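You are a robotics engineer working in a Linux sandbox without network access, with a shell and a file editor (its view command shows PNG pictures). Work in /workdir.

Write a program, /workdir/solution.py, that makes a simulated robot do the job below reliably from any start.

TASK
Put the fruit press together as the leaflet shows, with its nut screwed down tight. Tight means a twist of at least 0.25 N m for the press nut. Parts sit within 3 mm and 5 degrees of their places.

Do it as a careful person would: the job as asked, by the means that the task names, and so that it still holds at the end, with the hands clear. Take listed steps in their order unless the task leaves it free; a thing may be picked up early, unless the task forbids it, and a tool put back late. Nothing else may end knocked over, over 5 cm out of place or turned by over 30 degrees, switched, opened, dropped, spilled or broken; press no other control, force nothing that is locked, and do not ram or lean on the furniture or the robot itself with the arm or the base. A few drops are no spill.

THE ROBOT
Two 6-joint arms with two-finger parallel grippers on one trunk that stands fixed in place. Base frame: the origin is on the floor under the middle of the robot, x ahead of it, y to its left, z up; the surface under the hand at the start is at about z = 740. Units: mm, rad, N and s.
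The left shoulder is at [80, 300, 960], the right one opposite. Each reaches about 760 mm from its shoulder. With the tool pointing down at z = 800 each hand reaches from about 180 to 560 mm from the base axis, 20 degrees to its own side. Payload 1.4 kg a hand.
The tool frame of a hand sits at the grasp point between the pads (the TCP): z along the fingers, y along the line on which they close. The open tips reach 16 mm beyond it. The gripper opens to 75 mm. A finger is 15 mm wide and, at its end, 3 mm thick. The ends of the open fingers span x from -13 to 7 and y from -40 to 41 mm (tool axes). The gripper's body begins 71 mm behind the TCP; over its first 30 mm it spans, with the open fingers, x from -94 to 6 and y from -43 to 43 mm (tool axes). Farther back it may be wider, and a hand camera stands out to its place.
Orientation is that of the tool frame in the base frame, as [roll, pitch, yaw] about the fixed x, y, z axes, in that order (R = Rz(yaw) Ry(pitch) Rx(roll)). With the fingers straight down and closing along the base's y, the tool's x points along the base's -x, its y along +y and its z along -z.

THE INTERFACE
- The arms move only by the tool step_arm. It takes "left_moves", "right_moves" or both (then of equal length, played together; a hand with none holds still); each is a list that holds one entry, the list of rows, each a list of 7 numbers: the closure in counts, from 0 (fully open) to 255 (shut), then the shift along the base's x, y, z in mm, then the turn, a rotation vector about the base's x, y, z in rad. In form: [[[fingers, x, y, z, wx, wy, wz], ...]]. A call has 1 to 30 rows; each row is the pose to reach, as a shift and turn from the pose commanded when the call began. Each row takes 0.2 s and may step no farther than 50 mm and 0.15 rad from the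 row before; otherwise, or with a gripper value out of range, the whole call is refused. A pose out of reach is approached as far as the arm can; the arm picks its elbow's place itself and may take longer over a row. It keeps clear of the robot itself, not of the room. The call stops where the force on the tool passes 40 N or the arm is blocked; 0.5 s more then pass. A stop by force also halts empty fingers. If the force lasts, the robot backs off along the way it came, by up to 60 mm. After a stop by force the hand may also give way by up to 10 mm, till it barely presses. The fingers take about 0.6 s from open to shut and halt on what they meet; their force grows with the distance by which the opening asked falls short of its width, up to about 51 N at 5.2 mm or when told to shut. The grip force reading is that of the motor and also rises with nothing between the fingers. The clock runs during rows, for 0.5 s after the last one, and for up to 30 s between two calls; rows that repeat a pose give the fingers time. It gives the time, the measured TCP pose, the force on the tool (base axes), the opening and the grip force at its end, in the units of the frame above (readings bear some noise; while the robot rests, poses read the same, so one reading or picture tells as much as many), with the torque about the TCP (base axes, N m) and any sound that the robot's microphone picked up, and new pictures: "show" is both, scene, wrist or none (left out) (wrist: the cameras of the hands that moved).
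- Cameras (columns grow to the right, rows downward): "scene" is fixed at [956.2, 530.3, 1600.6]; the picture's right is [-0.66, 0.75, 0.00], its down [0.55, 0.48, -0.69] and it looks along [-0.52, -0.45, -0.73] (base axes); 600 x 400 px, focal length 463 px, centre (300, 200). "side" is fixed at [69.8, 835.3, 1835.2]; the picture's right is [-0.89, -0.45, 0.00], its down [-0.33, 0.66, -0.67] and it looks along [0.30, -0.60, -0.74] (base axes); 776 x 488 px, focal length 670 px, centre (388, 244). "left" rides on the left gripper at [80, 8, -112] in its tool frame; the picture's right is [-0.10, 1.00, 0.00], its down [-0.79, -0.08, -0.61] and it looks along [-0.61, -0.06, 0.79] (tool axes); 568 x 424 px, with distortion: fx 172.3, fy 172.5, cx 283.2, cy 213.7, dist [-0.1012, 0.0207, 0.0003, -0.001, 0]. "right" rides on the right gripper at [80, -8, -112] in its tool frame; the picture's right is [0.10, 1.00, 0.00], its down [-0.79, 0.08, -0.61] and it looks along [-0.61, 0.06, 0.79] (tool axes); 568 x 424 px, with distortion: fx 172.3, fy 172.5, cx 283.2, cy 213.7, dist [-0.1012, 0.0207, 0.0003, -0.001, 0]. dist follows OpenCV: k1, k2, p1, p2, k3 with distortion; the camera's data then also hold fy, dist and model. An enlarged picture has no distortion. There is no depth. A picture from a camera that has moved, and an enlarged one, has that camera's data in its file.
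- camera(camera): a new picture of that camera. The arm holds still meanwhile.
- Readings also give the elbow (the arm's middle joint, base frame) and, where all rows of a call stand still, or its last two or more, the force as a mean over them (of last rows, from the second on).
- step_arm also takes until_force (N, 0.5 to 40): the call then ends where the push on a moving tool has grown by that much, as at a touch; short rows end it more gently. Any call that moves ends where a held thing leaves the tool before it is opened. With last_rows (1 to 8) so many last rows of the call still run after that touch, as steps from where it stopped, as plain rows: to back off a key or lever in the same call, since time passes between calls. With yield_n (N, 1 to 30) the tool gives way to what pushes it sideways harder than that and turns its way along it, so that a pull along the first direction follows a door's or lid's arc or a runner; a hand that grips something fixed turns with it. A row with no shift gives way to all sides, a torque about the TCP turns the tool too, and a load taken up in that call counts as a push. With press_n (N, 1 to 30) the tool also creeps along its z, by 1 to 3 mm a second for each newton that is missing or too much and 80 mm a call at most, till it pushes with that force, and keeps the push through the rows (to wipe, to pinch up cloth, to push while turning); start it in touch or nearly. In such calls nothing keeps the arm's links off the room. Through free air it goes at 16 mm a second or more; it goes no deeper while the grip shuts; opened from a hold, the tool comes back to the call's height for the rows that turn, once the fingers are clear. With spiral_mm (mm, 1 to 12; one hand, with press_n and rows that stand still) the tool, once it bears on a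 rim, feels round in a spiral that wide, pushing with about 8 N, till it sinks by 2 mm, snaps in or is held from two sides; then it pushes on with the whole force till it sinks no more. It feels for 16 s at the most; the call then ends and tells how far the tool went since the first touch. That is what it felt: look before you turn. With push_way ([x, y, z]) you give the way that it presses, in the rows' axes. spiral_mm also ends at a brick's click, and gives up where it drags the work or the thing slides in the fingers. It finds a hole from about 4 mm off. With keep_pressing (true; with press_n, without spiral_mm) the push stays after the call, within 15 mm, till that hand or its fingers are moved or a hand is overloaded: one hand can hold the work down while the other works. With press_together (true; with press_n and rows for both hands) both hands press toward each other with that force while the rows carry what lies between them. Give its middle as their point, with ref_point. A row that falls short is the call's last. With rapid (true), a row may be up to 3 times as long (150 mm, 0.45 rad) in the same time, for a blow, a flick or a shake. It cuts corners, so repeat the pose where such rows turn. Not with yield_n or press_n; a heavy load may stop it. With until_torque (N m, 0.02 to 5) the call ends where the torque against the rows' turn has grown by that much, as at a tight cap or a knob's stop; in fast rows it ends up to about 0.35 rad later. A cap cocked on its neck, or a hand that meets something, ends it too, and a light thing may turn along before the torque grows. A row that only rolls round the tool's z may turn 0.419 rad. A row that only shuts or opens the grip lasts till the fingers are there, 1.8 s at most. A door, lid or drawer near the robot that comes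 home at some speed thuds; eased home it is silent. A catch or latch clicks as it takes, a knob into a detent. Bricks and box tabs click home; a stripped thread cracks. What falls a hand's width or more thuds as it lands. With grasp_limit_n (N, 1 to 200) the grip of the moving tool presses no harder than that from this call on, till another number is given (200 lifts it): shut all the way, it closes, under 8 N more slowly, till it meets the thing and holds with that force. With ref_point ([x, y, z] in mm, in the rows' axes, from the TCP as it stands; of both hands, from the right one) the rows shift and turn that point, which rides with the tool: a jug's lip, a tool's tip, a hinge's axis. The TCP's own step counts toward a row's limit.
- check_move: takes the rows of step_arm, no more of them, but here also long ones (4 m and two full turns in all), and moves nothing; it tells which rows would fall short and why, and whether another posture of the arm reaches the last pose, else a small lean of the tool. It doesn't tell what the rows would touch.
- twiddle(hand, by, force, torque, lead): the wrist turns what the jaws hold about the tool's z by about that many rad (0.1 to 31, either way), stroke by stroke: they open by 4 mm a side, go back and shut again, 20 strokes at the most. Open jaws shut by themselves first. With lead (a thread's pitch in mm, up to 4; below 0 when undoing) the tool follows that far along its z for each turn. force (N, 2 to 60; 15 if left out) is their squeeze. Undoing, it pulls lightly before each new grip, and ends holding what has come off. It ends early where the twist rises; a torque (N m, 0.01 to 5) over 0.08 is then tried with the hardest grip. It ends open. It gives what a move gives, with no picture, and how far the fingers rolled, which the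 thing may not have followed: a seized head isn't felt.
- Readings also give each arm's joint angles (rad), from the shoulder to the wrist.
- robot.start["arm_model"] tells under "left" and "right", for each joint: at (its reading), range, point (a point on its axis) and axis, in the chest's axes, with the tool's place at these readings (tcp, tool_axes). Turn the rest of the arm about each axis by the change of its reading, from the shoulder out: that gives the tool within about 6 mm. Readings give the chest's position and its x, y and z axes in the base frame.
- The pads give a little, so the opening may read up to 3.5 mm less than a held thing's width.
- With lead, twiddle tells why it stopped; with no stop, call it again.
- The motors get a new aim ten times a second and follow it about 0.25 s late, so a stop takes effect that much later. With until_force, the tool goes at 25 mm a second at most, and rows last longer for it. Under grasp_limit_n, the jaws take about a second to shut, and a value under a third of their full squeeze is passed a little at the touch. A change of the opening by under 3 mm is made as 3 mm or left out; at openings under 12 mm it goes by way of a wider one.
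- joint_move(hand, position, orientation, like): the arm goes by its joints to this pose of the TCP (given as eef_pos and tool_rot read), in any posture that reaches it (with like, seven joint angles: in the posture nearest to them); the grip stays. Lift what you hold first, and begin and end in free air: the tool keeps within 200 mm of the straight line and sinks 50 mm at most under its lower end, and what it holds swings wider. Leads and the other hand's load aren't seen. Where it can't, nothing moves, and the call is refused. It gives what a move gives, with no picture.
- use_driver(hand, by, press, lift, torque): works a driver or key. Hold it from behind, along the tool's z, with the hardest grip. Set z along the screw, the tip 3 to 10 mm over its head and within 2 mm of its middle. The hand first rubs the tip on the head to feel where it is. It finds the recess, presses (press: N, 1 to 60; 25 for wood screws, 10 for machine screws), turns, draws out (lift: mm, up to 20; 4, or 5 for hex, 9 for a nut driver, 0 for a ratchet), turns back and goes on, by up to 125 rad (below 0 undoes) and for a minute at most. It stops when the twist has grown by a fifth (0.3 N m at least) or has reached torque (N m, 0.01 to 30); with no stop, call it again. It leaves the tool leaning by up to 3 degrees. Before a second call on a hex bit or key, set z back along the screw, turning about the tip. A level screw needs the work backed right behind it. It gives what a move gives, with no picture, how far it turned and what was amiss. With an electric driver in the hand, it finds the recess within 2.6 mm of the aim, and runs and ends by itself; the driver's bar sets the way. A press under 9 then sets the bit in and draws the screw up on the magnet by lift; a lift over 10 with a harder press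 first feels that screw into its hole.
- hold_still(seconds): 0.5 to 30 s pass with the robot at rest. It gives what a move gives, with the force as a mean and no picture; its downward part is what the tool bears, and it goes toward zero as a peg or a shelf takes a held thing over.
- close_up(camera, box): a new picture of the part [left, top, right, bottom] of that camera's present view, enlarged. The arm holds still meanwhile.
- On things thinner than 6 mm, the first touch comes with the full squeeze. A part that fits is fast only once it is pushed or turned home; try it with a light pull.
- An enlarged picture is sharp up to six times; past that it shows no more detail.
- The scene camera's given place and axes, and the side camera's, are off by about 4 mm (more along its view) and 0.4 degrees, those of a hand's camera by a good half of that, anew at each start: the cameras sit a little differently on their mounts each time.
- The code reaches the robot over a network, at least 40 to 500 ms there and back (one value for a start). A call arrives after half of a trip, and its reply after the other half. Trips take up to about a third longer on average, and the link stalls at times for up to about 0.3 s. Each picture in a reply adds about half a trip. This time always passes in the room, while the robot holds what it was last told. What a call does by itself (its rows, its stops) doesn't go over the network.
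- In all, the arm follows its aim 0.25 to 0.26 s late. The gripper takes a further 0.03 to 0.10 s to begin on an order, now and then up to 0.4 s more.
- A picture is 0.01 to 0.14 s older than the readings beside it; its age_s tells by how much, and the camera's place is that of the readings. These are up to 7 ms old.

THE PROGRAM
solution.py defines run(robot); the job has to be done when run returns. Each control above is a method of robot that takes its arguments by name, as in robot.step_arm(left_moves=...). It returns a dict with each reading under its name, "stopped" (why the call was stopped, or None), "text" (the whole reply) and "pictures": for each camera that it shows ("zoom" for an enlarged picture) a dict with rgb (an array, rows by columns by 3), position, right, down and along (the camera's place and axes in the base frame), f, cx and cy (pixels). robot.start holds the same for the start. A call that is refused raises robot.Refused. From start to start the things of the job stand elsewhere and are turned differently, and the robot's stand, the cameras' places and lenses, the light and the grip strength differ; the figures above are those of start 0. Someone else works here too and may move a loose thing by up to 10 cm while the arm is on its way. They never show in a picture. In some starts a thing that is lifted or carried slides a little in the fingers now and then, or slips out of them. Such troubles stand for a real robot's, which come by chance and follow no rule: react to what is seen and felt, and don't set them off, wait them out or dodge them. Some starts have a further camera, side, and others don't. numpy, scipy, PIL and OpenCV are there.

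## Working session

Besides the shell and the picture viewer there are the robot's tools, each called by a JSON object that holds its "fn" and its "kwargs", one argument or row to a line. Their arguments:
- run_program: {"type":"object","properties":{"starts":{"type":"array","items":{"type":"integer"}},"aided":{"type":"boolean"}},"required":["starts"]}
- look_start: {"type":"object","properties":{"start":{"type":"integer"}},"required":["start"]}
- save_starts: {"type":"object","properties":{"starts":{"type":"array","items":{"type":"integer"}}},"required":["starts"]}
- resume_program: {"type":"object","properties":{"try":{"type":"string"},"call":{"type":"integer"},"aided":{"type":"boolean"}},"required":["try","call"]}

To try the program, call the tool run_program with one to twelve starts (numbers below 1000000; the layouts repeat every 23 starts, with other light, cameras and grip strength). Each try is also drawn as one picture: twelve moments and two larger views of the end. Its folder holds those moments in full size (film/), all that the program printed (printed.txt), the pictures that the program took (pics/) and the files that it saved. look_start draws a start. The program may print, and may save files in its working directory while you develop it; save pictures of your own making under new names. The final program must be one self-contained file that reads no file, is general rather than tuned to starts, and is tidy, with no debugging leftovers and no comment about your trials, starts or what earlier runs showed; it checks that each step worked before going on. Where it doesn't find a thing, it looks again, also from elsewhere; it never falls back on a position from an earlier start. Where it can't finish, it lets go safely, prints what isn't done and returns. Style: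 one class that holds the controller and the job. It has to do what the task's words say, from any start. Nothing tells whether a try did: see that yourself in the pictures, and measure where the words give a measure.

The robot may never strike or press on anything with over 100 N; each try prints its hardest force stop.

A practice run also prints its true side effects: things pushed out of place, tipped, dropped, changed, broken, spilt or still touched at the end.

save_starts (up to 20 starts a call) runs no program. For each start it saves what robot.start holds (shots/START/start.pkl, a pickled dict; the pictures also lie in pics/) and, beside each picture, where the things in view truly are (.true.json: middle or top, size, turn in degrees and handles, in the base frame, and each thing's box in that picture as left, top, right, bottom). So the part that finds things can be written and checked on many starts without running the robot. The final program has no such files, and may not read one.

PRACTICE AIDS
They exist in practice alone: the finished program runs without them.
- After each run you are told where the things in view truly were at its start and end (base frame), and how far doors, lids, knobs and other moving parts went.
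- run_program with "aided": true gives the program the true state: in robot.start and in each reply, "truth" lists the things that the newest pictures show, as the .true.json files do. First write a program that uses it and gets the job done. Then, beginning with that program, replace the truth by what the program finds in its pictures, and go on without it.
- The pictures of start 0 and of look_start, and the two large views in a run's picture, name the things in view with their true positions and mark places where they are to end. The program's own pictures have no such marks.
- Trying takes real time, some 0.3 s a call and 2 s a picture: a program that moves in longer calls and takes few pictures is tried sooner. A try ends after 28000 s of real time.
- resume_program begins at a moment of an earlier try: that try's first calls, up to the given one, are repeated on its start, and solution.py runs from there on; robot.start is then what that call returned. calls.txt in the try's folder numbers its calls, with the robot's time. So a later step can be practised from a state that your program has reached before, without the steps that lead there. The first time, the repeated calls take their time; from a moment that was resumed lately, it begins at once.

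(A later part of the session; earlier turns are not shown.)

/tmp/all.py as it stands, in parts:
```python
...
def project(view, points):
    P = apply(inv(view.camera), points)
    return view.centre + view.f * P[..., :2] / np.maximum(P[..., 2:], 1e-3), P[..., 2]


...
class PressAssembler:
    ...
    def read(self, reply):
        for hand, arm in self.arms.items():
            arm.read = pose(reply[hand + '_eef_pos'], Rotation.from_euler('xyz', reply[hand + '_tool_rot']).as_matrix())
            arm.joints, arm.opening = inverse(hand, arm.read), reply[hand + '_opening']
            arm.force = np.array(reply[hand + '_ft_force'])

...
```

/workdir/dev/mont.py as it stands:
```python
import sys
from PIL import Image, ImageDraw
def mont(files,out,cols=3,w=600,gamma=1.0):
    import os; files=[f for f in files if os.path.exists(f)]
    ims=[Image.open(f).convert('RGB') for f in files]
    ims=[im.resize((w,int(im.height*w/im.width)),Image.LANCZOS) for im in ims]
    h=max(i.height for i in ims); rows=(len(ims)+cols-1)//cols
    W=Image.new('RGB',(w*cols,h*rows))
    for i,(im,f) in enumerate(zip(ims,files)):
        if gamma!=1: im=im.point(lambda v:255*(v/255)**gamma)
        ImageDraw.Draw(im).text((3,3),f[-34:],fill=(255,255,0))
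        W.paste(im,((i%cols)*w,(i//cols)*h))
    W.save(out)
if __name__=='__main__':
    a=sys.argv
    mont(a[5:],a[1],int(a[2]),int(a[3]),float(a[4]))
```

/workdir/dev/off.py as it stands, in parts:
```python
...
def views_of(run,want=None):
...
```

```bash
cd /workdir; cat src/d_vision.py
```

```text
# ------------------------------------------------------------------------------------------------------ vision

def new_view(picture):
    """A picture as a pinhole view: colours, lens and the camera's pose."""
    rgb, f = picture['rgb'], picture['f']
    centre = np.array([picture['cx'], picture['cy']]) - 0.5
    if picture.get('dist') is not None:
        lens, straight = (np.array([[f, 0, centre[0]], [0, fy, centre[1]], [0, 0, 1]]) for fy in (picture['fy'], f))
        rgb = cv2.undistort(rgb, lens, np.array(picture['dist'], float), None, straight)
    axes = Rotation.from_matrix(np.column_stack([picture['right'], picture['down'], picture['along']])).as_matrix()
    return SimpleNamespace(rgb=cv2.GaussianBlur(rgb.astype(np.float32), (0, 0), 0.7), f=f, centre=centre,
                           size=np.array(rgb.shape[1::-1]), camera=pose(picture['position'], axes), slopes={},
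                           screens=[])


def project(view, points):
    P = apply(inv(view.camera), points)
    return view.centre + view.f * P[..., :2] / np.maximum(P[..., 2:], 1e-3), P[..., 2]


def sample(image, uv):
    flat = uv.reshape(-1, 2).astype(np.float32)
    padded = np.vstack([flat, np.zeros((1000 - len(flat) % 1000, 2), np.float32)]).reshape(-1, 1000, 2)
    got = cv2.remap(image, padded, None, cv2.INTER_LINEAR, borderMode=cv2.BORDER_REPLICATE)
    return got.reshape(-1, *image.shape[2:])[:len(flat)].reshape(uv.shape[:-1] + image.shape[2:])


def first_hits(view, rays, shapes):
    """Distance, face normal and look of what the view's rays meet first: the bench, an arm or a (shape, pose) pair."""
    eye = view.camera[:3, 3]
    reach = (BENCH_Z - eye[2]) / np.minimum(rays[:, 2], -1e-6)
    normal, look = np.tile(UP, (len(rays), 1)), np.full(len(rays), BENCH)
    for shape, T in shapes + view.screens:
        t, n, seen = cast(shape, (eye - T[:3, 3]) @ T[:3, :3], rays @ T[:3, :3])
        nearer = t < reach
        reach[nearer], normal[nearer], look[nearer] = t[nearer], n[nearer] @ T[:3, :3].T, seen[nearer]
    return reach, normal, look


def visible_edges(view, shape, T, others):
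    """The marks of a shape at T that the view shows among other (shape, pose) pairs, each with its place in the
    picture, the way out across it, and the change of colour to be expected that way."""
    eye, R = view.camera[:3, 3], T[:3, :3]
    marks, looks = marks_from(shape, apply(inv(T), eye))
    P, tangent, n1, n2 = apply(T, marks[:, 0]), marks[:, 1] @ R.T, marks[:, 2] @ R.T, marks[:, 3] @ R.T
    ray = unit(P - eye)
    f1, f2 = -(n1 * ray).sum(1), -(n2 * ray).sum(1)
    swap = (f2 > f1)[:, None]
    n1, n2, f1, f2 = np.where(swap, n2, n1), np.where(swap, n1, n2), np.maximum(f1, f2), np.minimum(f1, f2)
    uv, depth = project(view, P)
    keep = (f1 > 0.02) & (depth > 20) & (uv > 4).all(1) & (uv < view.size - 5).all(1)
    keep &= (np.abs((tangent * ray).sum(1)) < 0.97) & (((n1 * n2).sum(1) < 0.8) | (f2 < 0))
    index = np.nonzero(keep)[0]
    P, uv, tangent, n1, n2, f2, ray, looks = (a[keep] for a in (P, uv, tangent, n1, n2, f2, ray, looks))
    beyond = np.cross(tangent, n1)
    across = unit(np.cross(tangent, ray))
    across *= np.sign((across * beyond).sum(1) * (beyond * n2).sum(1))[:, None]
    aim = P + 0.5 * np.where((f2 > 0)[:, None], unit(n1 + n2), across) - eye
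    reach, normal, look = first_hits(view, unit(aim), [(shape, T)] + others)
    crease = f2 > 0.03
    normal[crease], look[crease] = n2[crease], looks[crease]
    change = LOOKS[look] - LOOKS[looks]
    change[:, 0] += 0.6 * (np.maximum(normal[:, 2], -0.3) - np.maximum(n1[:, 2], -0.3))
    strength = np.sqrt(change ** 2 @ TRUST)
    hidden = (reach < np.linalg.norm(aim, axis=1) - np.where(crease, 0.3, 1.6)) & (look != BENCH)
    keep = ~hidden & (strength > 0.2)
    index, P, uv, across, tangent, change, strength = (a[keep] for a in (index, P, uv, across, tangent, change, strength))
    way = unit(project(view, P + 0.5 * tangent)[0] - uv)[:, ::-1] * [1, -1]
    way *= np.sign((way * (project(view, P + 0.5 * across)[0] - uv)).sum(1, keepdims=True))
    return SimpleNamespace(index=index, local=marks[index, 0], uv=uv, way=way,
                           weights=change * TRUST / (strength * (0.1 + 0.15 * strength))[:, None])


def pixel_motion(view, points, origin):
    """How points move in the picture (n x 2 x 6) when they are twisted about the origin."""
    Q = apply(inv(view.camera), points)
    slant = np.concatenate([np.tile(np.eye(2), (len(Q), 1, 1)), -(Q[:, :2] / Q[:, 2:])[..., None]], 2)
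    shift = slant @ view.camera[:3, :3].T * (view.f / Q[:, 2])[:, None, None]
    return np.concatenate([shift, np.cross((points - origin)[:, None], shift)], 2)


def edge_peaks(view, edges, span):
    """Places within span pixels across each edge that show its change of colour, and how well (0 to 1)."""
    way = edges.way[:, None]
    line = edges.uv[:, None] + np.arange(-span - 2, span + 3)[:, None] * way
    colours = sum(sample(view.rgb, line + s * way[..., ::-1] * [1, -1]) for s in (-2, 0, 2)) / 3
    mean = cv2.blur(colours, (13, 1), borderType=cv2.BORDER_REPLICATE)[:, 1:-1] + 12
    slope = np.einsum('nkc,nc->nk', (colours[:, 2:] - colours[:, :-2]) / mean, edges.weights @ CHANNELS)
    a, b, c = slope[:, :-2], slope[:, 1:-1], slope[:, 2:]
    places = np.arange(-span, span + 1) + np.clip(0.5 * (a - c) / np.minimum(a - 2 * b + c, -1e-6), -0.5, 0.5)
    return places, np.where((b >= a) & (b > c) & (b > 0.15), b ** 2 / (b ** 2 + 0.5), 0)


def nearest_peaks(places, scores, expected, spread):
    weights = scores * np.exp(-0.5 * ((places - expected[:, None]) / spread) ** 2)
    total = weights.sum(1)
    return (weights * places).sum(1) / np.maximum(total, 1e-9), total / (total + 0.15)


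def agreement(view, edges, uv, blur):
    """For each placing uv (placings x marks x 2) of the edges, how well the blurred picture bears them out."""
    if blur not in view.slopes:
        shades = cv2.GaussianBlur(np.log(view.rgb + 12) @ CHANNELS.T.astype(np.float32), (0, 0), blur)
        view.slopes[blur] = [cv2.Sobel(shades, -1, 1 - k, k) * (blur / 8) for k in (0, 1)]
    slope = sum(np.einsum('pnc,nc->pn', sample(view.slopes[blur][k], uv), edges.weights * edges.way[:, k:k + 1])
                for k in (0, 1))
    slope = np.maximum(slope, 0) ** 2
    return (slope / (slope + 0.5)).mean(1)


def thinned(edges, most):
    keep = np.linspace(0, len(edges.uv) - 1, min(most, len(edges.uv))).astype(int)
    return SimpleNamespace(**{key: value[keep] for key, value in vars(edges).items()})


def rough_fit(views, shape, T, cov, others):
    """The likeliest pose of a shape within its doubt, by trying many in ever narrower rounds."""
    root = np.linalg.cholesky(cov)
    seen = [(view, thinned(visible_edges(view, shape, T, others), 200)) for view in views]
    seen = [(view, e, pixel_motion(view, apply(T, e.local), T[:3, 3]) @ root) for view, e in seen if len(e.uv) > 5]
    if not seen:
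        return T
    pixels = np.concatenate([motion.reshape(-1, 6) for _, _, motion in seen])
    power, ways = np.linalg.eigh(pixels.T @ pixels * 2 / len(pixels))
    power = np.sqrt(np.maximum(power, 1e-9))
    rng = np.random.default_rng(0)
    best = np.zeros((1, 6))
    for blur, reach in ((8, np.inf), (4, 8), (2, 4)) if power.max() > 16 else ((4, np.inf), (2, 4)):
        draws = rng.normal(size=(3000 if reach == np.inf else 1200, 6)) * np.minimum(1.3, reach / power) @ ways.T
        draws = np.vstack([best, best[rng.integers(len(best), size=len(draws))] + draws])
        scores = sum(agreement(view, e, e.uv + np.einsum('nak,pk->pna', motion, draws), blur)
                     for view, e, motion in seen) / len(seen) - 0.003 * (draws ** 2).sum(1)
        best = draws[np.argsort(-scores)[:20]]
    return twist(T, root @ best[0])


def fit(views, shape, prior, cov, others, rough=True):
    """Fits a shape to the edges in the views. Gives its pose, what the edges tell about that pose (information), the
    share of its marks that they bear out (support) and the count of those in view."""
    T = rough_fit(views, shape, prior, cov, others) if rough else prior
    stiffness = np.linalg.inv(cov)
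    information, support = np.zeros((6, 6)), np.zeros(0)
    for span, spreads in ((12, (5, 4, 3)), (7, (3, 2, 2)), (4, (1.5, 1.2, 1.2, 1.2))):
        seen = [(view, visible_edges(view, shape, T, others)) for view in views]
        seen = [(view, e, edge_peaks(view, e, span)) for view, e in seen if len(e.uv) > 3]
        for spread in np.repeat(spreads, 2) if seen else ():
            rows, misses, support = [], [], []
            for view, e, peaks in seen:
                points = apply(T, e.local)
                expected = ((project(view, points)[0] - e.uv) * e.way).sum(1)
                found, weight = nearest_peaks(*peaks, expected, spread)
                rows.append(np.einsum('na,nak->nk', e.way, pixel_motion(view, points, T[:3, 3])))
                misses.append(found - expected)
                support.append(weight)
            rows, misses, support = np.vstack(rows), np.concatenate(misses), np.concatenate(support)
            weighted = rows.T * support / (2 * spread) ** 2
            information = weighted @ rows
            T = twist(T, np.linalg.solve(information + stiffness, 1.3 * weighted @ misses - stiffness @ offset(T, prior)))
    return SimpleNamespace(pose=T, information=information, support=support.sum() / (len(support) + 3),
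                           count=len(support))


def in_frame(view, points):
    uv, depth = project(view, points)
    return (depth > 20) & (uv > 0).all(-1) & (uv < view.size).all(-1)


def colour_match(view, shape, T, shifts):
    """For each shift of a shape, the share of its solids at which the view shows their colour."""
    probes = slice(None, None, len(shape.looks) // 12 + 1)
    tints = LOOKS[shape.looks, 1:][probes]
    seen = sample(view.tints, project(view, apply(T, packed(shape)[1][probes]) + shifts[:, None])[0])
    return (np.linalg.norm(seen - tints, axis=2) < np.maximum(0.65 * np.linalg.norm(tints, axis=1), 0.22)).mean(1)


def search(views, part, rest, places, most):
    """Likely poses of a part that rests (a pose on the bench) at any turn near one of the places, the best first."""
    count = int(np.ceil(2 * np.pi * part.size / part.turns / 15))
    cells = np.unique(places // 180, axis=0, return_inverse=True)[1].ravel()
    for view in views:
        view.tints = cv2.blur(np.log(view.rgb + 8) @ CHANNELS[1:].T.astype(np.float32), (3, 3))
        view.tints -= np.median(sample(view.tints, project(view, places)[0]), 0).clip(-0.15, 0.15)
    found = []
    for cell, yaw in product(np.unique(cells), 2 * np.pi / part.turns * np.arange(count) / count):
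        T, shifts = standing(yaw=yaw) @ rest, places[cells == cell]
        scores = np.zeros(len(shifts))
        for view in views:
            match = colour_match(view, part.shape, T, shifts) * in_frame(view, apply(T, part.middle) + shifts)
            keep = match > 0.55
            if keep.any():
                near = shifts[keep].mean(0)
                edges = thinned(visible_edges(view, part.shape, shifted(T, near), []), 90)
                if len(edges.uv) > 10:
                    blur = np.clip(round(4 * view.f / np.linalg.norm(near - view.camera[:3, 3])), 2, 8)
                    uv = project(view, apply(T, edges.local) + shifts[keep][:, None])[0]
                    scores[keep] += agreement(view, edges, uv, blur) * match[keep]
        found += [(scores[i], shifted(T, shifts[i])) for i in np.argsort(-scores)[:6] if scores[i] > 0]
    return distinct(part, [T for _, T in sorted(found, key=lambda item: -item[0])], most)


def colour_gauge(view, part, others):
    """A function that tells for sets of points how much better (-1 to 1) a part there would explain the view's
    colours than the known things do."""
    pixels = np.mgrid[1:view.size[0] - 1:3, 1:view.size[1] - 1:3].transpose(1, 2, 0)
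    flat = pixels.reshape(-1, 2)
    reach, _, look = first_hits(view, unit(level((flat - view.centre) / view.f, 1)) @ view.camera[:3, :3].T, others)
    shades = np.log(sample(cv2.blur(view.rgb, (3, 3)), flat) + 8) @ CHANNELS.T
    shades -= np.median(shades - LOOKS[look], 0)
    own, known, weights = LOOKS[part.shape.looks[0]], LOOKS[look], TRUST * [0.5, 1, 1]
    gain = np.minimum((shades - known) ** 2 @ weights, 1) - (shades - own) ** 2 @ weights
    gain = (gain / (np.minimum((own - known) ** 2 @ weights, 1) + 0.2)).clip(-1, 1)

    def gauge(points):
        cells = np.moveaxis(project(view, points)[0] // 3, -1, 0).clip(-1, 1000).astype(int)
        index = np.ravel_multi_index(cells, pixels.shape[:2], 'clip')
        shown = in_frame(view, points) & (np.linalg.norm(points - view.camera[:3, 3], axis=-1) < reach[index] + 2)
        return (gain[index] * shown).mean(-1)

    return gauge


def search_tumbled(gauge, part, places, most):
    """Likely poses of a part in any attitude over the places, by a colour gauge, the best first."""
    rng = np.random.default_rng(0)
    points = np.vstack([places + height * UP for height in range(4, 170, 6)])
    points = points[np.argsort(-gauge(points[:, None]))[:400]]
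    R = Rotation.random(8000, random_state=0).as_matrix()
    middles = rng.choice(points, len(R)) + np.einsum('nab,nb->na', R, part.middle - rng.choice(part.core, len(R)))

    def scores(middles, R):
        core = middles[..., None, :] + (part.core - part.middle) @ np.swapaxes(R, -1, -2)
        return gauge(core) - np.maximum(BENCH_Z - core[..., 2].min(-1), 0) / 50

    keep = np.argsort(-scores(middles, R))[:40]
    middles, R = middles[keep], R[keep]
    for spread in np.geomspace(8, 1, 12):
        steps = rng.normal(size=(2, 40, 50, 3)) * spread * np.linspace(0, 1, 50)[:, None]
        middles = middles[:, None] + steps[0]
        R = Rotation.from_rotvec(steps[1].reshape(-1, 3) / 20).as_matrix().reshape(40, 50, 3, 3) @ R[:, None]
        best = np.arange(40), scores(middles, R).argmax(1)
        middles, R = middles[best], R[best]
    return distinct(part, pose(middles - R @ part.middle, R)[np.argsort(-scores(middles, R))], most)


def likeness(part, T, S):
    """Of the poses in which a part looks as it does at T, the one nearest to S."""
    likes = T @ part.likes
    return likes[np.argmax((likes[:, :3, :3] * S[:3, :3]).sum((1, 2)))]


def apart(part, T, S):
    """The twist of a part's middle from the pose S to T, or to its likeness."""
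    return offset(likeness(part, T, S) @ pose(part.middle), S @ pose(part.middle))


def distinct(part, poses, most):
    chosen = []
    for T in poses:
        if len(chosen) < most and all(np.linalg.norm(apart(part, T, S) * [1, 1, 1, 50, 50, 50]) > 16 for S in chosen):
            chosen.append(T)
    return chosen
```

```bash
cd /workdir; ls runs/027_start34; ls runs/027_start34/pics | head -60; cat dev/off.py; cat dev/wrap.py | head -150
```

```text
calls.txt
film
film.png
fits
log.txt
pics
printed.txt
rec.pkl
solution.py
states
000_left.json
000_left.png
000_right.json
000_right.png
000_scene.json
000_scene.png
000_side.json
000_side.png
009_zoom.json
009_zoom.png
010_zoom.json
010_zoom.png
014_zoom.json
014_zoom.png
016_zoom.json
016_zoom.png
019_zoom.json
019_zoom.png
020_zoom.json
020_zoom.png
025_zoom.json
025_zoom.png
027_zoom.json
027_zoom.png
030_zoom.json
030_zoom.png
031_zoom.json
031_zoom.png
035_zoom.json
035_zoom.png
036_zoom.json
036_zoom.png
038_zoom.json
038_zoom.png
041_zoom.json
041_zoom.png
044_zoom.json
044_zoom.png
046_zoom.json
046_zoom.png
049_zoom.json
049_zoom.png
052_zoom.json
052_zoom.png
055_zoom.json
055_zoom.png
057_zoom.json
057_zoom.png
import os
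os.environ['OMP_NUM_THREADS']=os.environ['OPENBLAS_NUM_THREADS']='1'
import pickle, time, sys, json, glob
from PIL import Image
open('/tmp/all.py','w').write(''.join(open(f).read() for f in sorted(glob.glob('/workdir/src/*.py'))))
for _f in ('/tmp/all.py','/workdir/dev/tools.py'): exec(compile(open(_f).read(),_f,'exec'))
cv2.setNumThreads(1)
np.set_printoptions(precision=2,suppress=True,linewidth=190,legacy='1.25')
def records(run):
    with open(f'/workdir/runs/{run}/rec.pkl','rb') as f:
        while True:
            try: yield pickle.load(f)
            except Exception: return
def views_of(run,want=None):
    V={}
    for r in records(run):
        if r[0]=='view' and (want is None or r[1] in want):
            _,n,name,pic,cam,arms=r; pic['rgb']=cv2.imdecode(pic['rgb'],1); v=new_view(pic); v.name=name; v.camera=cam; v.number=n; v.arms=arms; v.raw=pic['rgb']
            for h,(o,T) in arms.items():
                v.screens.append((gripper_shape(round(o)),T))
                if h!=name: v.screens.append((arm_shape(h,inverse(h,T)),np.eye(4)))
            V[n]=v
    return V
def job_of(run,state='end',cls=None):
    st=pickle.load(open(f'/workdir/runs/{run}/states/{state}.pkl','rb'))
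    class R: start=pickle.load(open('/workdir/shots/0/start.pkl','rb')); Refused=KeyError
    job=(cls or PressAssembler)(R)
    job.errors, job.cov, job.mounts = st['errors'], st['cov'], st['mounts']
    job.things=[Thing(globals()[n],T,p) for n,T,p in st['things']]; job.base=job.things[0]
    job.bench=np.vstack([apply(t.pose,t.part.skin) for t in job.things])
    return job
def P(T): return '[%.1f %.1f %.1f y%.1f t%.1f]' % (*T[:3, 3], np.degrees(yaw_of(T)), np.degrees(tilt_of(T)))
def X(x): return '[%.1f %.1f %.1f | %.1f %.1f %.1f]' % (*x[:3], *np.degrees(x[3:]))


# ======================================================================== dev wrapper
import pickle, time, traceback, os, sys
np.set_printoptions(precision=2, suppress=True, linewidth=200)
_D = SimpleNamespace(log=None, t0=time.time(), clock=0, n=0, depth=0, job=None, truth=[], quiet=0, rec=None, last=None)
_NAMES = {id(v.shape): k for k, v in list(globals().items()) if hasattr(v, 'shape') and hasattr(v, 'skin')}


def say(*a):
    print('%6.1f %5.0f ' % (_D.clock, time.time() - _D.t0) + ' ' * _D.depth, *a, file=_D.log, flush=True)


def _p(T):
    return '[%.1f %.1f %.1f y%.1f t%.1f]' % (*T[:3, 3], np.degrees(yaw_of(T)), np.degrees(tilt_of(T)))


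def _x(x):
    return '[%.1f %.1f %.1f | %.1f %.1f %.1f]' % (*x[:3], *np.degrees(x[3:]))


def _s(a):
    if isinstance(a, np.ndarray) and a.shape == (4, 4): return _p(a)
    if isinstance(a, np.ndarray): return str(a.ravel()) if a.size < 7 else '<%s>' % (a.shape,)
    if hasattr(a, 'merit') and hasattr(a, 'come'): return '{%s %s merit %.2f w%d/%d lean %.0f pad %s %s -> %s%s}' % (a.thing.part.name, a.hand, a.merit, a.thing.part.grips.widths[a.grip], a.thing.part.grips.spans[a.grip], np.degrees(np.arctan2(-a.come[2, 0], -a.come[2, 2])), apply(a.come, PAD).round(), _p(a.start), _p(a.end), (' NUDGE' if a.nudge else '') if a.final else ' RELAY')
    if hasattr(a, 'merit'): return 'ways'
    if hasattr(a, 'part'): return a.part.name + _p(a.pose)
    if hasattr(a, 'skin'): return a.name
    if hasattr(a, 'rgb'): return 'v%d' % a.number
    if isinstance(a, (list, tuple)): return '(' + ' '.join(map(_s, a[:6])) + ')'
    if isinstance(a, (float, np.floating)): return '%.2f' % a
    if isinstance(a, (str, int, bool, np.bool_, type(None))): return str(a)
    if isinstance(a, SimpleNamespace) and not hasattr(a, 'planes'): return '{' + ' '.join(k + '=' + _s(v) for k, v in vars(a).items()) + '}'
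    return '.'


class _Robot:
    def __init__(s, robot): s.robot, s.start, s.Refused, s.calls = robot, robot.start, robot.Refused, 0

    def __getattr__(s, name):
        def call(**kw):
            r = getattr(s.robot, name)(**kw); s.calls += 1
            _D.clock = r.get('clock', _D.clock); _D.last = r
            if r.get('truth'): _D.truth = r['truth']
            extra = [l for l in r['text'].split('\n') if not l.strip().startswith(('stops so far', 'left_', 'right_', 'clock', 'chest', 'truth', 'left joints', 'right joints'))]
            if name != 'close_up' and (r.get('stopped') or any(extra)): say('ROBOT', name, r.get('stopped'), extra)
            return r
        return call


def _draw(view, shape, T, others, text):
    im = (255 * (view.rgb / 255) ** 0.7).astype(np.uint8)
    E = visible_edges(view, shape, T, others)
    if len(E.uv):
        for uv, w, g in zip(E.uv, E.way, nearest_peaks(*edge_peaks(view, E, 4), np.zeros(len(E.uv)), 1.2)[1]):
            t = w[::-1] * [1, -1]
            cv2.line(im, tuple(np.rint((uv - t) * 16).astype(int)), tuple(np.rint((uv + t) * 16).astype(int)), (0, 255, 255) if g > .4 else (255, 0, 255), 1, cv2.LINE_AA, 4)
    cv2.putText(im, text, (3, 30), 0, .5, (255, 255, 0))
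    return im[..., ::-1]


_TRUTH = {'STAVE': 'oak stave', 'PLATE': 'half plate', 'BLOCK': 'press block', 'HOOP': 'steel hoop', 'COLLAR': 'thrust collar'}


def _truth(name, T):
    near = [t for t in _D.truth if t['name'] == _TRUTH.get(name)]
    if not near: return ''
    c = apply(T, {'STAVE': [0, 0, 50], 'PLATE': [29.5, 0, 21], 'BLOCK': [0, 0, 33], 'HOOP': [0, 0, 11.5], 'COLLAR': [0, 0, 8]}[name])
    t = min(near, key=lambda t: np.linalg.norm(c - t['centre']))
    return 'TRUE-EST %s yaw %s tilt %s' % (np.array(t['centre']) - c, t['yaw'], t['tilt'])


_fit = fit


def fit(views, shape, prior, cov, others, *a, **kw):
    f = _fit(views, shape, prior, cov, others, *a, **kw)
    if not _D.quiet:
        name = _NAMES.get(id(shape), 'shape%d' % len(shape.looks))
        say('fit', name, _s(views), 'sup %.2f n %d' % (f.support, f.count), _x(offset(f.pose, prior)), _p(f.pose), _truth(name, f.pose))
        for v in views: cv2.imwrite('fits/%03d_%s.jpg' % (v.number, name), _draw(v, shape, f.pose, others, '%s %.2f' % (name, f.support)))
        pickle.dump(('fit', name, [(v.number, v.camera) for v in views], prior, cov, [(_NAMES.get(id(s)), T) for s, T in others], f.pose, f.support), _D.rec); _D.rec.flush()
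    return f


def _wrap(name, quiet=False, result=True):
    if not hasattr(PressAssembler, name): return
    inner = getattr(PressAssembler, name)

    def outer(self, *a, **kw):
        say(name, *map(_s, a), *(k + '=' + _s(v) for k, v in kw.items())); _D.depth += 1; _D.quiet += quiet
        try: r = inner(self, *a, **kw)
        except RuntimeError as e:
            if not hasattr(e, 'said'): say('TROUBLE', e); e.said = True
            raise
        finally: _D.depth -= 1; _D.quiet -= quiet
        if r is not None and result: say(' ->', _s(r))
        return r
    setattr(PressAssembler, name, outer)


_look, _follow = PressAssembler.look, PressAssembler.follow


def _dev_look(self, camera, points):
    v = _look(self, camera, points); _D.n += 1; v.number = _D.n
    pic = dict(_D.last['pictures']['zoom']); pic['rgb'] = cv2.imencode('.png', pic['rgb'])[1]
    pickle.dump(('view', v.number, camera, pic, v.camera, {h: (a.opening, self.tool(h)) for h, a in self.arms.items()}), _D.rec); _D.rec.flush()
    return v


def _dev_follow(self, hand, postures, *a, **kw):
    q0 = self.posture(hand)
    try: return _follow(self, hand, postures, *a, **kw)
    finally:
        arm = self.arms[hand]; T = self.tool_for(hand, postures[-1]); pt = arm.hold[:3, 3] if arm.held else PAD
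        say('.', 'call', self.robot.calls, hand[0], len(postures), 'miss', apply(self.tool(hand), pt) - apply(T, pt), 'F', arm.force, 'open %.1f' % arm.opening)
        pickle.dump(('move', hand, q0, np.array(postures), self.posture(hand), inverse(hand, arm.aim), arm.joints, arm.force, _D.last[hand + '_moment'], self.load(hand), kw), _D.rec)


PressAssembler.look, PressAssembler.follow = _dev_look, _dev_follow
for _n in 'park calibrate learn_fingers survey travel do_step choose relay take put examine_hold lower jiggle leave hunt free_hand unload tighten strain crank choose_crank'.split(): _wrap(_n)
_wrap('find', quiet=True); _wrap('find_base', quiet=True)
_make_out = PressAssembler.make_out


def _dev_make_out(self, thing, views, places, guesses):
    pickle.dump(('make_out', self.things.index(thing), [(v.number, v.camera) for v in views], places, guesses, _state(self), [t.lost for t in self.things]), _D.rec); _D.rec.flush()
    _D.quiet += 1
    try: r = _make_out(self, thing, views, places, guesses)
    finally: _D.quiet -= 1
    say('make_out', thing.part.name, _s(views), r, _p(thing.pose), 'truth', [(t['centre'], t['yaw'], t['tilt']) for t in _D.truth if t['name'] == _TRUTH.get(_NAMES[id(thing.part.shape)]) and (thing.part is not STAVE or t['tilt'] > 3)])
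    if r: fit(views, self.with_contents(thing).shape, thing.pose, doubt(1, 1, 0.01, 0.01), self.shapes(thing, *self.contents(thing)), False)
    return r


PressAssembler.make_out = _dev_make_out


def _state(job):
    return dict(errors=job.errors, cov=job.cov, mounts=job.mounts, working=job.working, bias={h: a.bias for h, a in job.arms.items()},
                aim={h: a.aim for h, a in job.arms.items()}, closure={h: a.closure for h, a in job.arms.items()}, calls=job.robot.calls, bench=job.bench,
                things=[(_NAMES[id(t.part.shape)], t.pose, t.placed) for t in job.things],
                held={h: ([t is a.held for t in job.things].index(True), a.hold, a.width) for h, a in job.arms.items() if a.held})


def _restore(job, st):
    job.errors, job.cov, job.mounts, job.working = st['errors'], st['cov'], st['mounts'], st['working']
    job.things = [Thing(globals()[n], T, p) for n, T, p in st['things']]; job.base = job.things[0]
    for h, a in job.arms.items(): a.bias, a.aim, a.closure, a.astray = st['bias'][h], st['aim'][h], st['closure'][h], False
```

```bash
cd /workdir; cut -c1-220 runs/027_start34/log.txt | tail -70
```

```text
  31.9    45   fit BASE (v5) sup 0.77 n 1275 [-1.9 2.7 0.2 | 0.1 0.0 -0.0] [431.9 370.6 740.2 y45.1 t0.1] 
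  31.9    45  learn_fingers left
  31.9    47   fit shape11 (v6) sup 0.71 n 125 [0.6 0.1 -0.5 | 0.0 0.0 0.0] [368.8 395.5 955.4 y150.6 t143.0] 
  31.9    47  calibrate right
  31.9    47   travel right [356.9 249.0 964.3 y-119.1 t131.3]
  31.9    47    park left
  37.4    51     . call 16 l 12 miss [ 0.54  0.9  -4.41] F [-0.6 -1.1 -0.8] open 40.0
  44.2    56    . call 17 r 30 miss [ 1.21  0.33 -3.02] F [1.3 3.2 1.2] open 40.0
  44.2    59   fit BASE (v7) sup 0.76 n 1262 [6.1 0.1 -3.5 | 0.7 0.9 0.1] [438.8 368.4 736.5 y45.2 t1.2] 
  44.2    59   travel right [422.9 197.5 956.2 y-91.2 t125.6]
  47.1    61    . call 19 r 8 miss [-0.29 -0.42 -5.19] F [-4.1 -3.4 -0.7] open 40.0
  47.1    62   fit BASE (v8) sup 0.77 n 1186 [-2.4 3.0 -0.6 | 0.1 0.1 0.2] [432.2 370.5 739.4 y45.3 t0.1] 
  47.1    62   travel right [348.9 294.4 926.7 y-135.3 t125.6]
  50.5    64    . call 21 r 11 miss [-2.39  1.05  2.48] F [-0.3 -3.2  0. ] open 40.0
  50.5    66   fit BASE (v9) sup 0.77 n 1253 [-1.6 -0.1 0.3 | -0.2 0.0 -0.0] [432.8 367.4 740.3 y45.1 t0.2] 
  50.5    66  learn_fingers right
  50.5    68   fit shape11 (v10) sup 0.58 n 113 [1.3 1.5 0.0 | 0.1 0.2 -0.1] [348.3 295.5 929.0 y-135.8 t125.1] 
  50.5    68  survey
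  50.5    68   park right
  59.6    76    . call 25 r 33 miss [0.34 1.02 2.35] F [1.6 0.3 0.1] open 40.0
  59.6    78   travel left [199.7 459.5 1039.3 y-129.2 t171.4]
  61.9    80    . call 28 l 5 miss [1.32 1.29 2.24] F [0.4 0.9 0.8] open 75.0
  61.9    81   fit BASE (v13) sup 0.77 n 1350 [0.3 0.9 -1.1 | 0.2 0.1 -0.1] [434.3 368.4 738.9 y45.1 t0.2] 
  61.9    81   travel left [468.7 164.5 1027.7 y162.6 t159.9]
  67.2    86    . call 30 l 20 miss [-1.56 -1.46 -1.89] F [0.6 0.1 0.6] open 75.0
  67.2    88   fit BASE (v14) sup 0.74 n 499 [-0.1 -0.3 -0.1 | -0.1 -0.0 0.1] [434.6 367.7 739.9 y45.2 t0.1] 
  67.2    88   find stave (((v11 v13) <(5175, 3)>) ((v12 v14) <(5175, 3)>)) 2
  67.2   113    -> ([233.9 557.5 740.0 y141.4 t0.0] [636.8 126.4 740.0 y137.9 t0.0])
  67.2   113   find block (((v11 v13) <(5175, 3)>) ((v12 v14) <(5175, 3)>)) 2
  67.2   117    -> ([575.8 311.7 740.0 y166.1 t0.0] [727.4 236.3 740.0 y168.0 t0.0])
  67.2   117   find half plate (((v11 v13) <(5175, 3)>) ((v12 v14) <(5175, 3)>)) 2
  67.2   125    -> ([508.3 50.9 740.0 y35.1 t0.0] [430.6 178.7 740.0 y65.3 t0.0])
  67.2   125   find strainer (((v11 v13) <(5175, 3)>) ((v12 v14) <(5175, 3)>)) 1
  67.2   128    -> ([155.1 441.5 740.0 y29.1 t0.0])
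  67.2   128   find nut (((v11 v13) <(5175, 3)>) ((v12 v14) <(5175, 3)>)) 1
  67.2   140    -> ()
  67.2   140   find collar (((v11 v13) <(5175, 3)>) ((v12 v14) <(5175, 3)>)) 1
  67.2   142    -> ([266.7 380.9 740.0 y0.0 t0.0])
  67.2   142   find hoop (((v11 v13) <(5175, 3)>) ((v12 v14) <(5175, 3)>)) 1
  67.2   143    -> ([332.4 719.9 740.0 y0.0 t0.0])
  67.2   143   travel left [274.6 529.5 1021.2 y-131.7 t154.2]
  91.4   161    . call 32 l 20 miss [-1.58  0.28  2.2 ] F [1.4 1.1 1.8] open 75.0
  91.4   163   fit BASE (v15) sup 0.79 n 704 [-0.6 -0.7 -0.1 | 0.0 0.0 -0.1] [434.1 367.3 739.9 y45.0 t0.0] 
  91.4   163   travel left [544.3 278.7 1008.0 y178.4 t148.5]
  96.0   167    . call 34 l 17 miss [ 0.48 -1.83 -3.08] F [-3.4  1.9 -1.6] open 75.0
  96.0   168   fit BASE (v16) sup 0.71 n 164 [-0.4 0.4 -0.1 | 0.0 0.1 -0.0] [434.3 368.4 739.9 y45.1 t0.1] 
  96.0   168   find nut (((v11 v15) <(5175, 3)>) ((v12 v16) <(5175, 3)>)) 1
  96.0   173    -> ()
  96.0   173   travel left [185.9 430.8 1020.9 y-93.5 t171.4]
 105.6   181    . call 36 l 20 miss [-1.19  1.53  2.99] F [1.2 0.4 0.4] open 75.0
 105.6   182   fit BASE (v17) sup 0.75 n 726 [-0.7 1.7 -0.6 | 0.1 0.1 0.1] [433.9 369.7 739.4 y45.2 t0.1] 
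 105.6   183   travel left [447.5 89.3 1010.7 y-167.6 t159.9]
 111.8   188    . call 38 l 25 miss [ 0.53 -0.92 -2.3 ] F [-2.3  1.6 -1.5] open 75.0
 111.8   190   fit BASE (v18) sup 0.75 n 681 [-0.0 0.0 -1.1 | -0.1 0.1 0.1] [434.5 368.0 738.9 y45.2 t0.1] 
 111.8   190   find nut (((v11 v17) <(5175, 3)>) ((v12 v18) <(5175, 3)>)) 1
 111.8   195    -> ()
 111.8   195   travel left [218.7 556.2 1049.8 y-165.7 t159.9]
 122.9   204    . call 40 l 26 miss [-0.03 -0.25  1.43] F [1.6 1.9 1.2] open 75.0
 122.9   206   fit BASE (v19) sup 0.78 n 1322 [-0.6 -0.2 -0.6 | 0.1 0.1 -0.1] [434.0 367.8 739.4 y45.0 t0.1] 
 122.9   206   travel left [528.0 342.5 1023.8 y140.6 t148.5]
 127.4   210    . call 42 l 16 miss [-3.09 -2.97 -3.66] F [-5.3 -1.  -2.3] open 75.0
 127.4   212   fit BASE (v20) sup 0.80 n 452 [0.2 -1.0 0.7 | -0.1 -0.1 -0.1] [434.9 366.9 740.7 y45.0 t0.1] 
 127.4   212   find nut (((v11 v19) <(5175, 3)>) ((v12 v20) <(5175, 3)>)) 1
 127.4   219    -> ()
 127.4   219   TROUBLE not to be found: nut
 127.4   219  free_hand
 135.7   225   . call 45 l 4 miss [-0.14 -0.07 -1.99] F [-4.  -1.1 -2.7] open 75.0
 135.7   225  park left
 140.0   229   . call 46 l 18 miss [-1.66  0.16  2.52] F [2.3 1.7 1.5] open 75.0
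 140.0   229  END cpu 49
```

```bash
cd /workdir; cat > /tmp/n1.py <<'E'
exec(open('/workdir/dev/off.py').read())
V=views_of('027_start34',{11,13,15,17,19})
for n,v in V.items():
    cv2.imwrite(f'/tmp/v34_{n}.png',v.raw[...,::-1])
    print(n, project(v,np.array([[84,532,760.]]))[0], v.size)
E
python /tmp/n1.py; python dev/mont.py pics/m021.png 3 1500 0.8 /tmp/v34_11.png /tmp/v34_13.png /tmp/v34_15.png /tmp/v34_17.png /tmp/v34_19.png runs/027_start34/pics/000_scene.png
```

```text
11 [[130.75 179.26]] [600 400]
13 [[397.23 183.18]] [568 421]
15 [[ 503.18 -231.22]] [568 421]
17 [[388.1 313.4]] [568 421]
19 [[ 272.38 -135.28]] [568 421]
```

View /workdir/pics/m021.png

```text
read_image /workdir/pics/m021.png failed: ret.returncode=1, ret.stderr=b'convert: the picture is 4500x2222 pixels; each side may be at most 4096\n'
```

```bash
cd /workdir; python dev/mont.py pics/m022.png 3 568 0.8 /tmp/v34_11.png /tmp/v34_13.png /tmp/v34_15.png /tmp/v34_17.png /tmp/v34_19.png runs/027_start34/pics/000_scene.png
```

```text
(no output)
```

View /workdir/pics/m022.png

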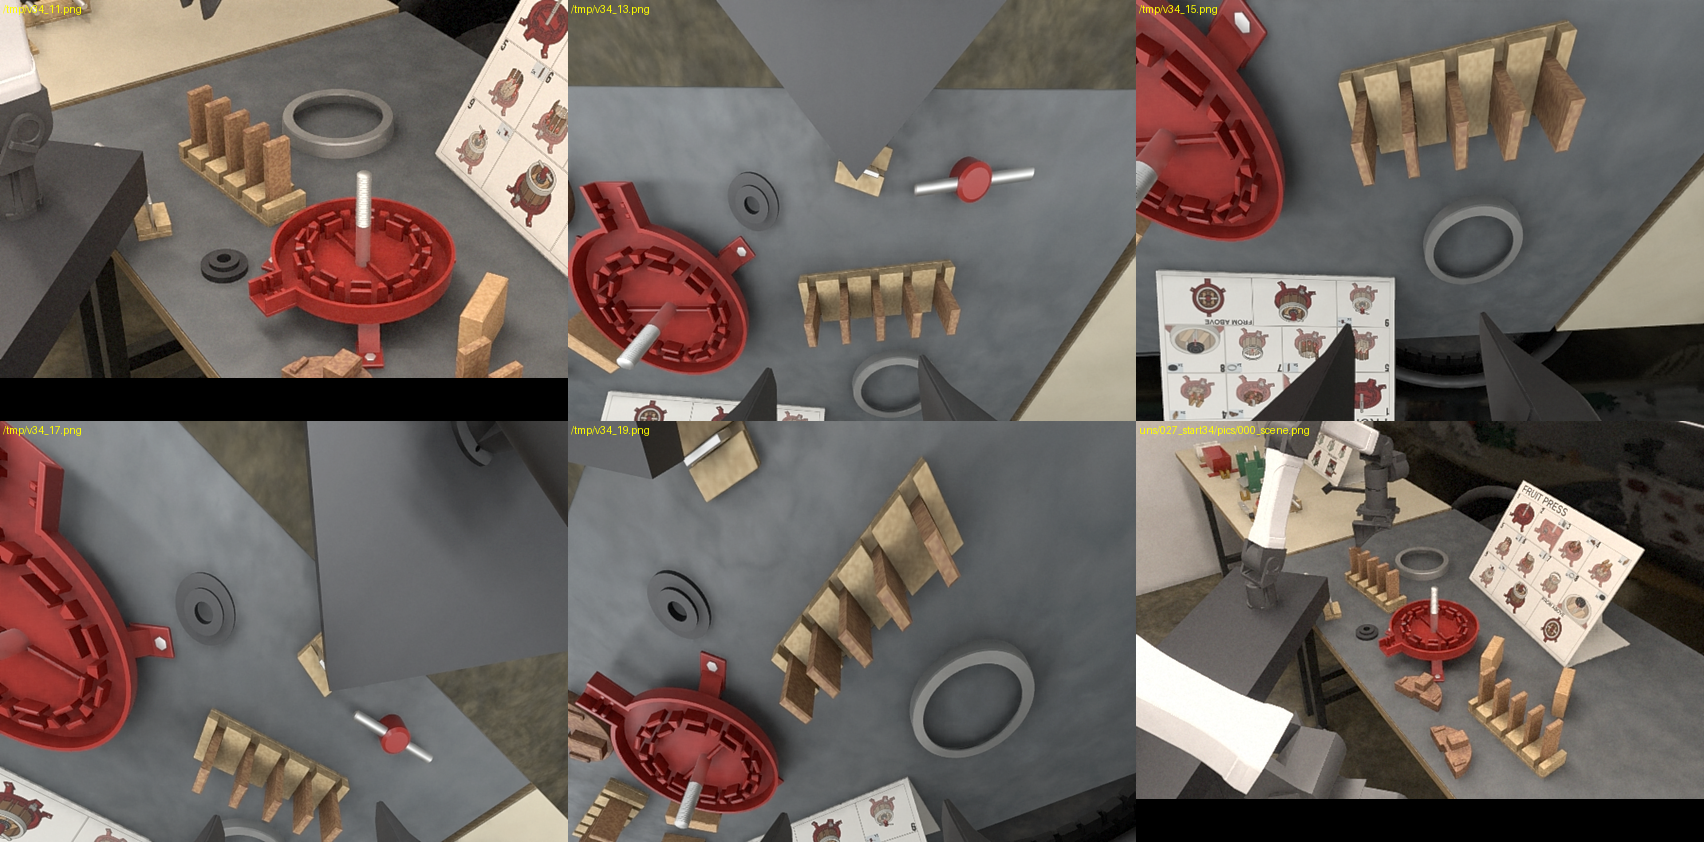

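```bash
cd /workdir; cat src/b_solid.py; sed -n 1,60p src/a_geo.py
```

```text
# ------------------------------------------------------------------------------------------------------ shapes

# How each material's upper face looks against the bench: log brightness, log red/green, log green/blue.
BENCH, RED, OAK, BEECH, PINE, STEEL, IRON, RUBBER = range(8)
LOOKS = np.array([[0, 0, 0], [-0.45, 1.3, 0.1], [0.1, 0.42, 0.33], [0.35, 0.38, 0.5], [0.4, 0.2, 0.5],
                  [0.6, 0, 0.05], [-0.6, 0, 0], [-0.6, 0, 0]])
CHANNELS = np.array([[0.3, 0.6, 0.1], [1, -1, 0], [0, 1, -1]])
TRUST = np.array([1.0, 4.0, 3.0])


def new_shape(corners=(), planes=(), looks=(), marks=(), mark_looks=(), rods=()):
    """Convex solids (corners, planes, looks), marks on their edges (place, tangent, the two faces' normals) and
    places on round sides (rods), whose outline depends on the eye."""
    return SimpleNamespace(corners=list(corners), planes=list(planes), looks=list(looks), rods=list(rods),
                           marks=np.reshape(marks, (-1, 4, 3)), mark_looks=np.array(mark_looks, int), packed=None)


def join(shapes):
    return new_shape(**{key: [item for shape in shapes for item in getattr(shape, key)]
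                        for key in ('corners', 'planes', 'looks', 'marks', 'mark_looks', 'rods')})


def moved(shape, T):
    R, p = T[:3, :3], T[:3, 3]
    marks = shape.marks @ R.T
    marks[:, 0] += p
    planes = [np.column_stack([f[:, :3] @ R.T, f[:, 3] + f[:, :3] @ R.T @ p]) for f in shape.planes]
    return new_shape([apply(T, c) for c in shape.corners], planes, shape.looks, marks, shape.mark_looks,
                     [(T @ rod[0],) + rod[1:] for rod in shape.rods])


def mirrored(shape):
    return moved(shape, np.diag([1.0, -1.0, 1.0, 1.0]))


def around(shape, count):
    return join([moved(shape, T) for T in turned(count)])


def plain(shape):
    return new_shape(shape.corners, shape.planes, shape.looks)


def only_marks(shape, keep=slice(None)):
    return new_shape(marks=shape.marks[keep], mark_looks=shape.mark_looks[keep])


def level(xy, z):
    return np.column_stack([xy, np.full(len(xy), float(z))])


def rect(x0, x1, y0, y1, inset=0.0):
    return [(x0 + inset, y0 + inset), (x1 - inset, y0 + inset), (x1 - inset, y1 - inset), (x0 + inset, y1 - inset)]


def loft(rings, look, step=3.0):
    """A convex solid through stacked counter-clockwise polygons."""
    rings = np.array(rings, float)
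    n = rings.shape[1]
    after = np.roll(rings, -1, 1)
    sides = unit(np.cross(after[:-1] - rings[1:], after[1:] - rings[:-1]))
    low, high = (unit(np.cross(r - r.mean(0), np.roll(r, -1, 0) - r.mean(0)).sum(0)) for r in (rings[0], rings[-1]))
    bands = np.concatenate([np.tile(-low, (1, n, 1)), sides, np.tile(high, (1, n, 1))])
    normals = np.vstack([-low, high, sides.reshape(-1, 3)])
    normals = normals[np.sort(np.unique(normals.round(3) + 0.0, axis=0, return_index=True)[1])]
    edges = [(rings[k, i], after[k, i], bands[k, i], bands[k + 1, i]) for k in range(len(rings)) for i in range(n)]
    edges += [(rings[k, i], rings[k + 1, i], sides[k, i - 1], sides[k, i]) for k in range(len(sides)) for i in range(n)]
    marks = []
    for a, b, n1, n2 in edges:
        count = int(np.linalg.norm(b - a) / step + 0.4) if n1 @ n2 < 0.97 else 0
        marks += [[a + (b - a) * (j + 0.7) / (count + 0.4), unit(b - a), n1, n2] for j in range(count)]
    corners = rings.reshape(-1, 3)
    planes = np.column_stack([normals, (corners @ normals.T).max(0)])
    return new_shape([corners], [planes], [look], marks, [look] * len(marks))


def box(x0, x1, y0, y1, z0, z1, look, top=None, foot=None, step=3.0):
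    """A box; top and foot are (inset, height) of the bevels there."""
    rings = [(foot[0], z0), (0, z0 + foot[1])] if foot else [(0, z0)]
    rings += [(0, z1 - top[1]), (top[0], z1)] if top else [(0, z1)]
    return loft([level(rect(x0, x1, y0, y1, inset), z) for inset, z in rings], look, step)


def lathe(profile, look, span=(0, 2 * np.pi), step=3.0):
    """A convex (radius, height) outline, counter-clockwise, turned about z."""
    profile = np.array(profile, float)
    run = np.roll(profile, -1, 0) - profile
    out = unit(np.column_stack([run[:, 1], -run[:, 0]]))
    arc = span[1] - span[0]

    def swung(rz, a):
        return np.stack(np.broadcast_arrays(rz[..., 0] * np.cos(a), rz[..., 0] * np.sin(a), rz[..., 1]), -1)

    if profile[:, 0].min() > 0:
        cuts = np.linspace(*span, int(arc * np.sqrt(profile[:, 0].max()) / 1.7) + 2)
        solids = [[swung(profile, b), swung(profile, a)] for a, b in zip(cuts, cuts[1:])]
    else:
        solids = [[swung(p, np.linspace(0, 2 * np.pi, 16, endpoint=False)) for p in profile if p[0] > 0]]
    marks, rods = [], []
    for i, p in enumerate(profile):
        count = int(p[0] * arc / step)
        a = span[0] + arc * (np.arange(count) + 0.5) / max(count, 1)
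        marks += list(np.stack([swung(p, a), swung(np.array([1.0, 0]), a + np.pi / 2),
                                swung(out[i - 1], a), swung(out[i], a)], 1))
        count = int(np.linalg.norm(run[i]) / step + 0.4) if out[i, 0] > 0.3 else 0
        rods += [(np.eye(4), p + run[i] * (j + 0.7) / (count + 0.4), out[i], look) for j in range(count)]
    return join([loft(rings, look, np.inf) for rings in solids]
                + [new_shape(marks=marks, mark_looks=[look] * len(marks), rods=rods)])


def gaps(shape, points):
    """About how far points lie outside a shape; below 0 inside."""
    return np.min([(faces[:, :3] @ points.T - faces[:, 3:]).max(0) for faces in shape.planes], 0)


def packed(shape):
    """The solids of a shape as arrays: faces, middles and bounding radii."""
    if shape.packed is None:
        most = max(len(f) for f in shape.planes)
        faces = np.array([np.vstack([f] + [f[:1]] * (most - len(f))) for f in shape.planes])
        middles = np.array([(c.min(0) + c.max(0)) / 2 for c in shape.corners])
        radii = np.array([np.linalg.norm(c - m, axis=1).max() for c, m in zip(shape.corners, middles)])
        shape.packed = faces, middles, radii
    return shape.packed


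def cast(shape, eye, rays):
    """Distance, face normal and look of what unit rays from the eye first hit."""
    faces, middles, radii = packed(shape)
    reach, normal, look = np.full(len(rays), np.inf), np.zeros((len(rays), 3)), np.zeros(len(rays), int)
    to = middles - eye
    i, k = np.nonzero((to ** 2).sum(1) - np.maximum(rays @ to.T, 0) ** 2 < radii ** 2)
    if len(i):
        slope = np.einsum('nfc,nc->nf', faces[k, :, :3], rays[i])
        slope[np.abs(slope) < 1e-9] = 1e-9
        t = (faces[:, :, 3] - faces[:, :, :3] @ eye)[k] / slope
        enter = np.where(slope < 0, t, -np.inf)
        face, enter = enter.argmax(1), enter.max(1)
        hits = np.nonzero((enter > 0) & (enter < np.where(slope > 0, t, np.inf).min(1)))[0]
        hits = hits[np.argsort(-enter[hits])]
        reach[i[hits]], normal[i[hits]] = enter[hits], faces[k[hits], face[hits], :3]
        look[i[hits]] = np.array(shape.looks)[k[hits]]
    return reach, normal, look


def marks_from(shape, eye):
    """The edge marks of a shape, with those on the outlines of its round sides as seen from the eye."""
    marks, looks = [shape.marks], list(shape.mark_looks)
    for T, (r, z), (nr, nz), look in shape.rods:
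        e = (eye - T[:3, 3]) @ T[:3, :3]
        swing = np.arccos(np.clip((r * nr + (z - e[2]) * nz) / (nr * np.hypot(e[0], e[1]) + 1e-9), -1, 1))
        for way in (1, -1):
            a, b = np.arctan2(e[1], e[0]) + way * swing, way * 0.3
            mark = np.array([[r * np.cos(a), r * np.sin(a), z], [-nz * np.cos(a), -nz * np.sin(a), nr],
                             [nr * np.cos(a - b), nr * np.sin(a - b), nz], [nr * np.cos(a + b), nr * np.sin(a + b), nz]])
            mark = mark @ T[:3, :3].T
            mark[0] += T[:3, 3]
            marks.append(mark[None])
            looks.append(look)
    return np.concatenate(marks), np.array(looks, int)
"""Assembles the fruit press as its leaflet shows and screws its nut down tight.

Every part is found by fitting its model to the edges in the pictures. The bolted base is the landmark against which
the arms and cameras are calibrated. Lengths are in mm, angles in rad, poses are 4 x 4 matrices in the base frame.
"""
from contextlib import suppress
from dataclasses import make_dataclass
from functools import cache
from itertools import product
from types import SimpleNamespace

import cv2
import numpy as np
from scipy.optimize import linear_sum_assignment
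from scipy.spatial.transform import Rotation

BENCH_Z = 740.0
UP = np.array([0.0, 0.0, 1.0])


# ---------------------------------------------------------------------------------------------------- geometry

def unit(v):
    v = np.asarray(v, float)
    return v / np.maximum(np.linalg.norm(v, axis=-1, keepdims=True), 1e-12)


def rot(v):
    angle = np.linalg.norm(v)
    x, y, z = np.divide(v, max(angle, 1e-12))
    K = np.array([[0, -z, y], [z, 0, -x], [-y, x, 0]])
    return np.eye(3) + np.sin(angle) * K + (1 - np.cos(angle)) * K @ K


def rotvec(R):
    return Rotation.from_matrix(R).as_rotvec()


def about(axis, angle):
    """Turns about the x, y or z axis (0, 1, 2); the angle may be an array."""
    R = np.zeros(np.shape(angle) + (3, 3))
    i, j = (axis + 1) % 3, (axis + 2) % 3
    R[..., axis, axis] = 1
    R[..., i, i] = R[..., j, j] = np.cos(angle)
    R[..., j, i] = np.sin(angle)
    R[..., i, j] = -R[..., j, i]
    return R


def pose(p=(0, 0, 0), R=np.eye(3)):
    T = np.zeros(np.broadcast_shapes(np.shape(p)[:-1], np.shape(R)[:-2]) + (4, 4))
    T[..., :3, :3], T[..., :3, 3], T[..., 3, 3] = R, p, 1
    return T


def standing(x=0.0, y=0.0, z=0.0, yaw=0.0):
    return pose([x, y, z], about(2, yaw))


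def turned(count):
```

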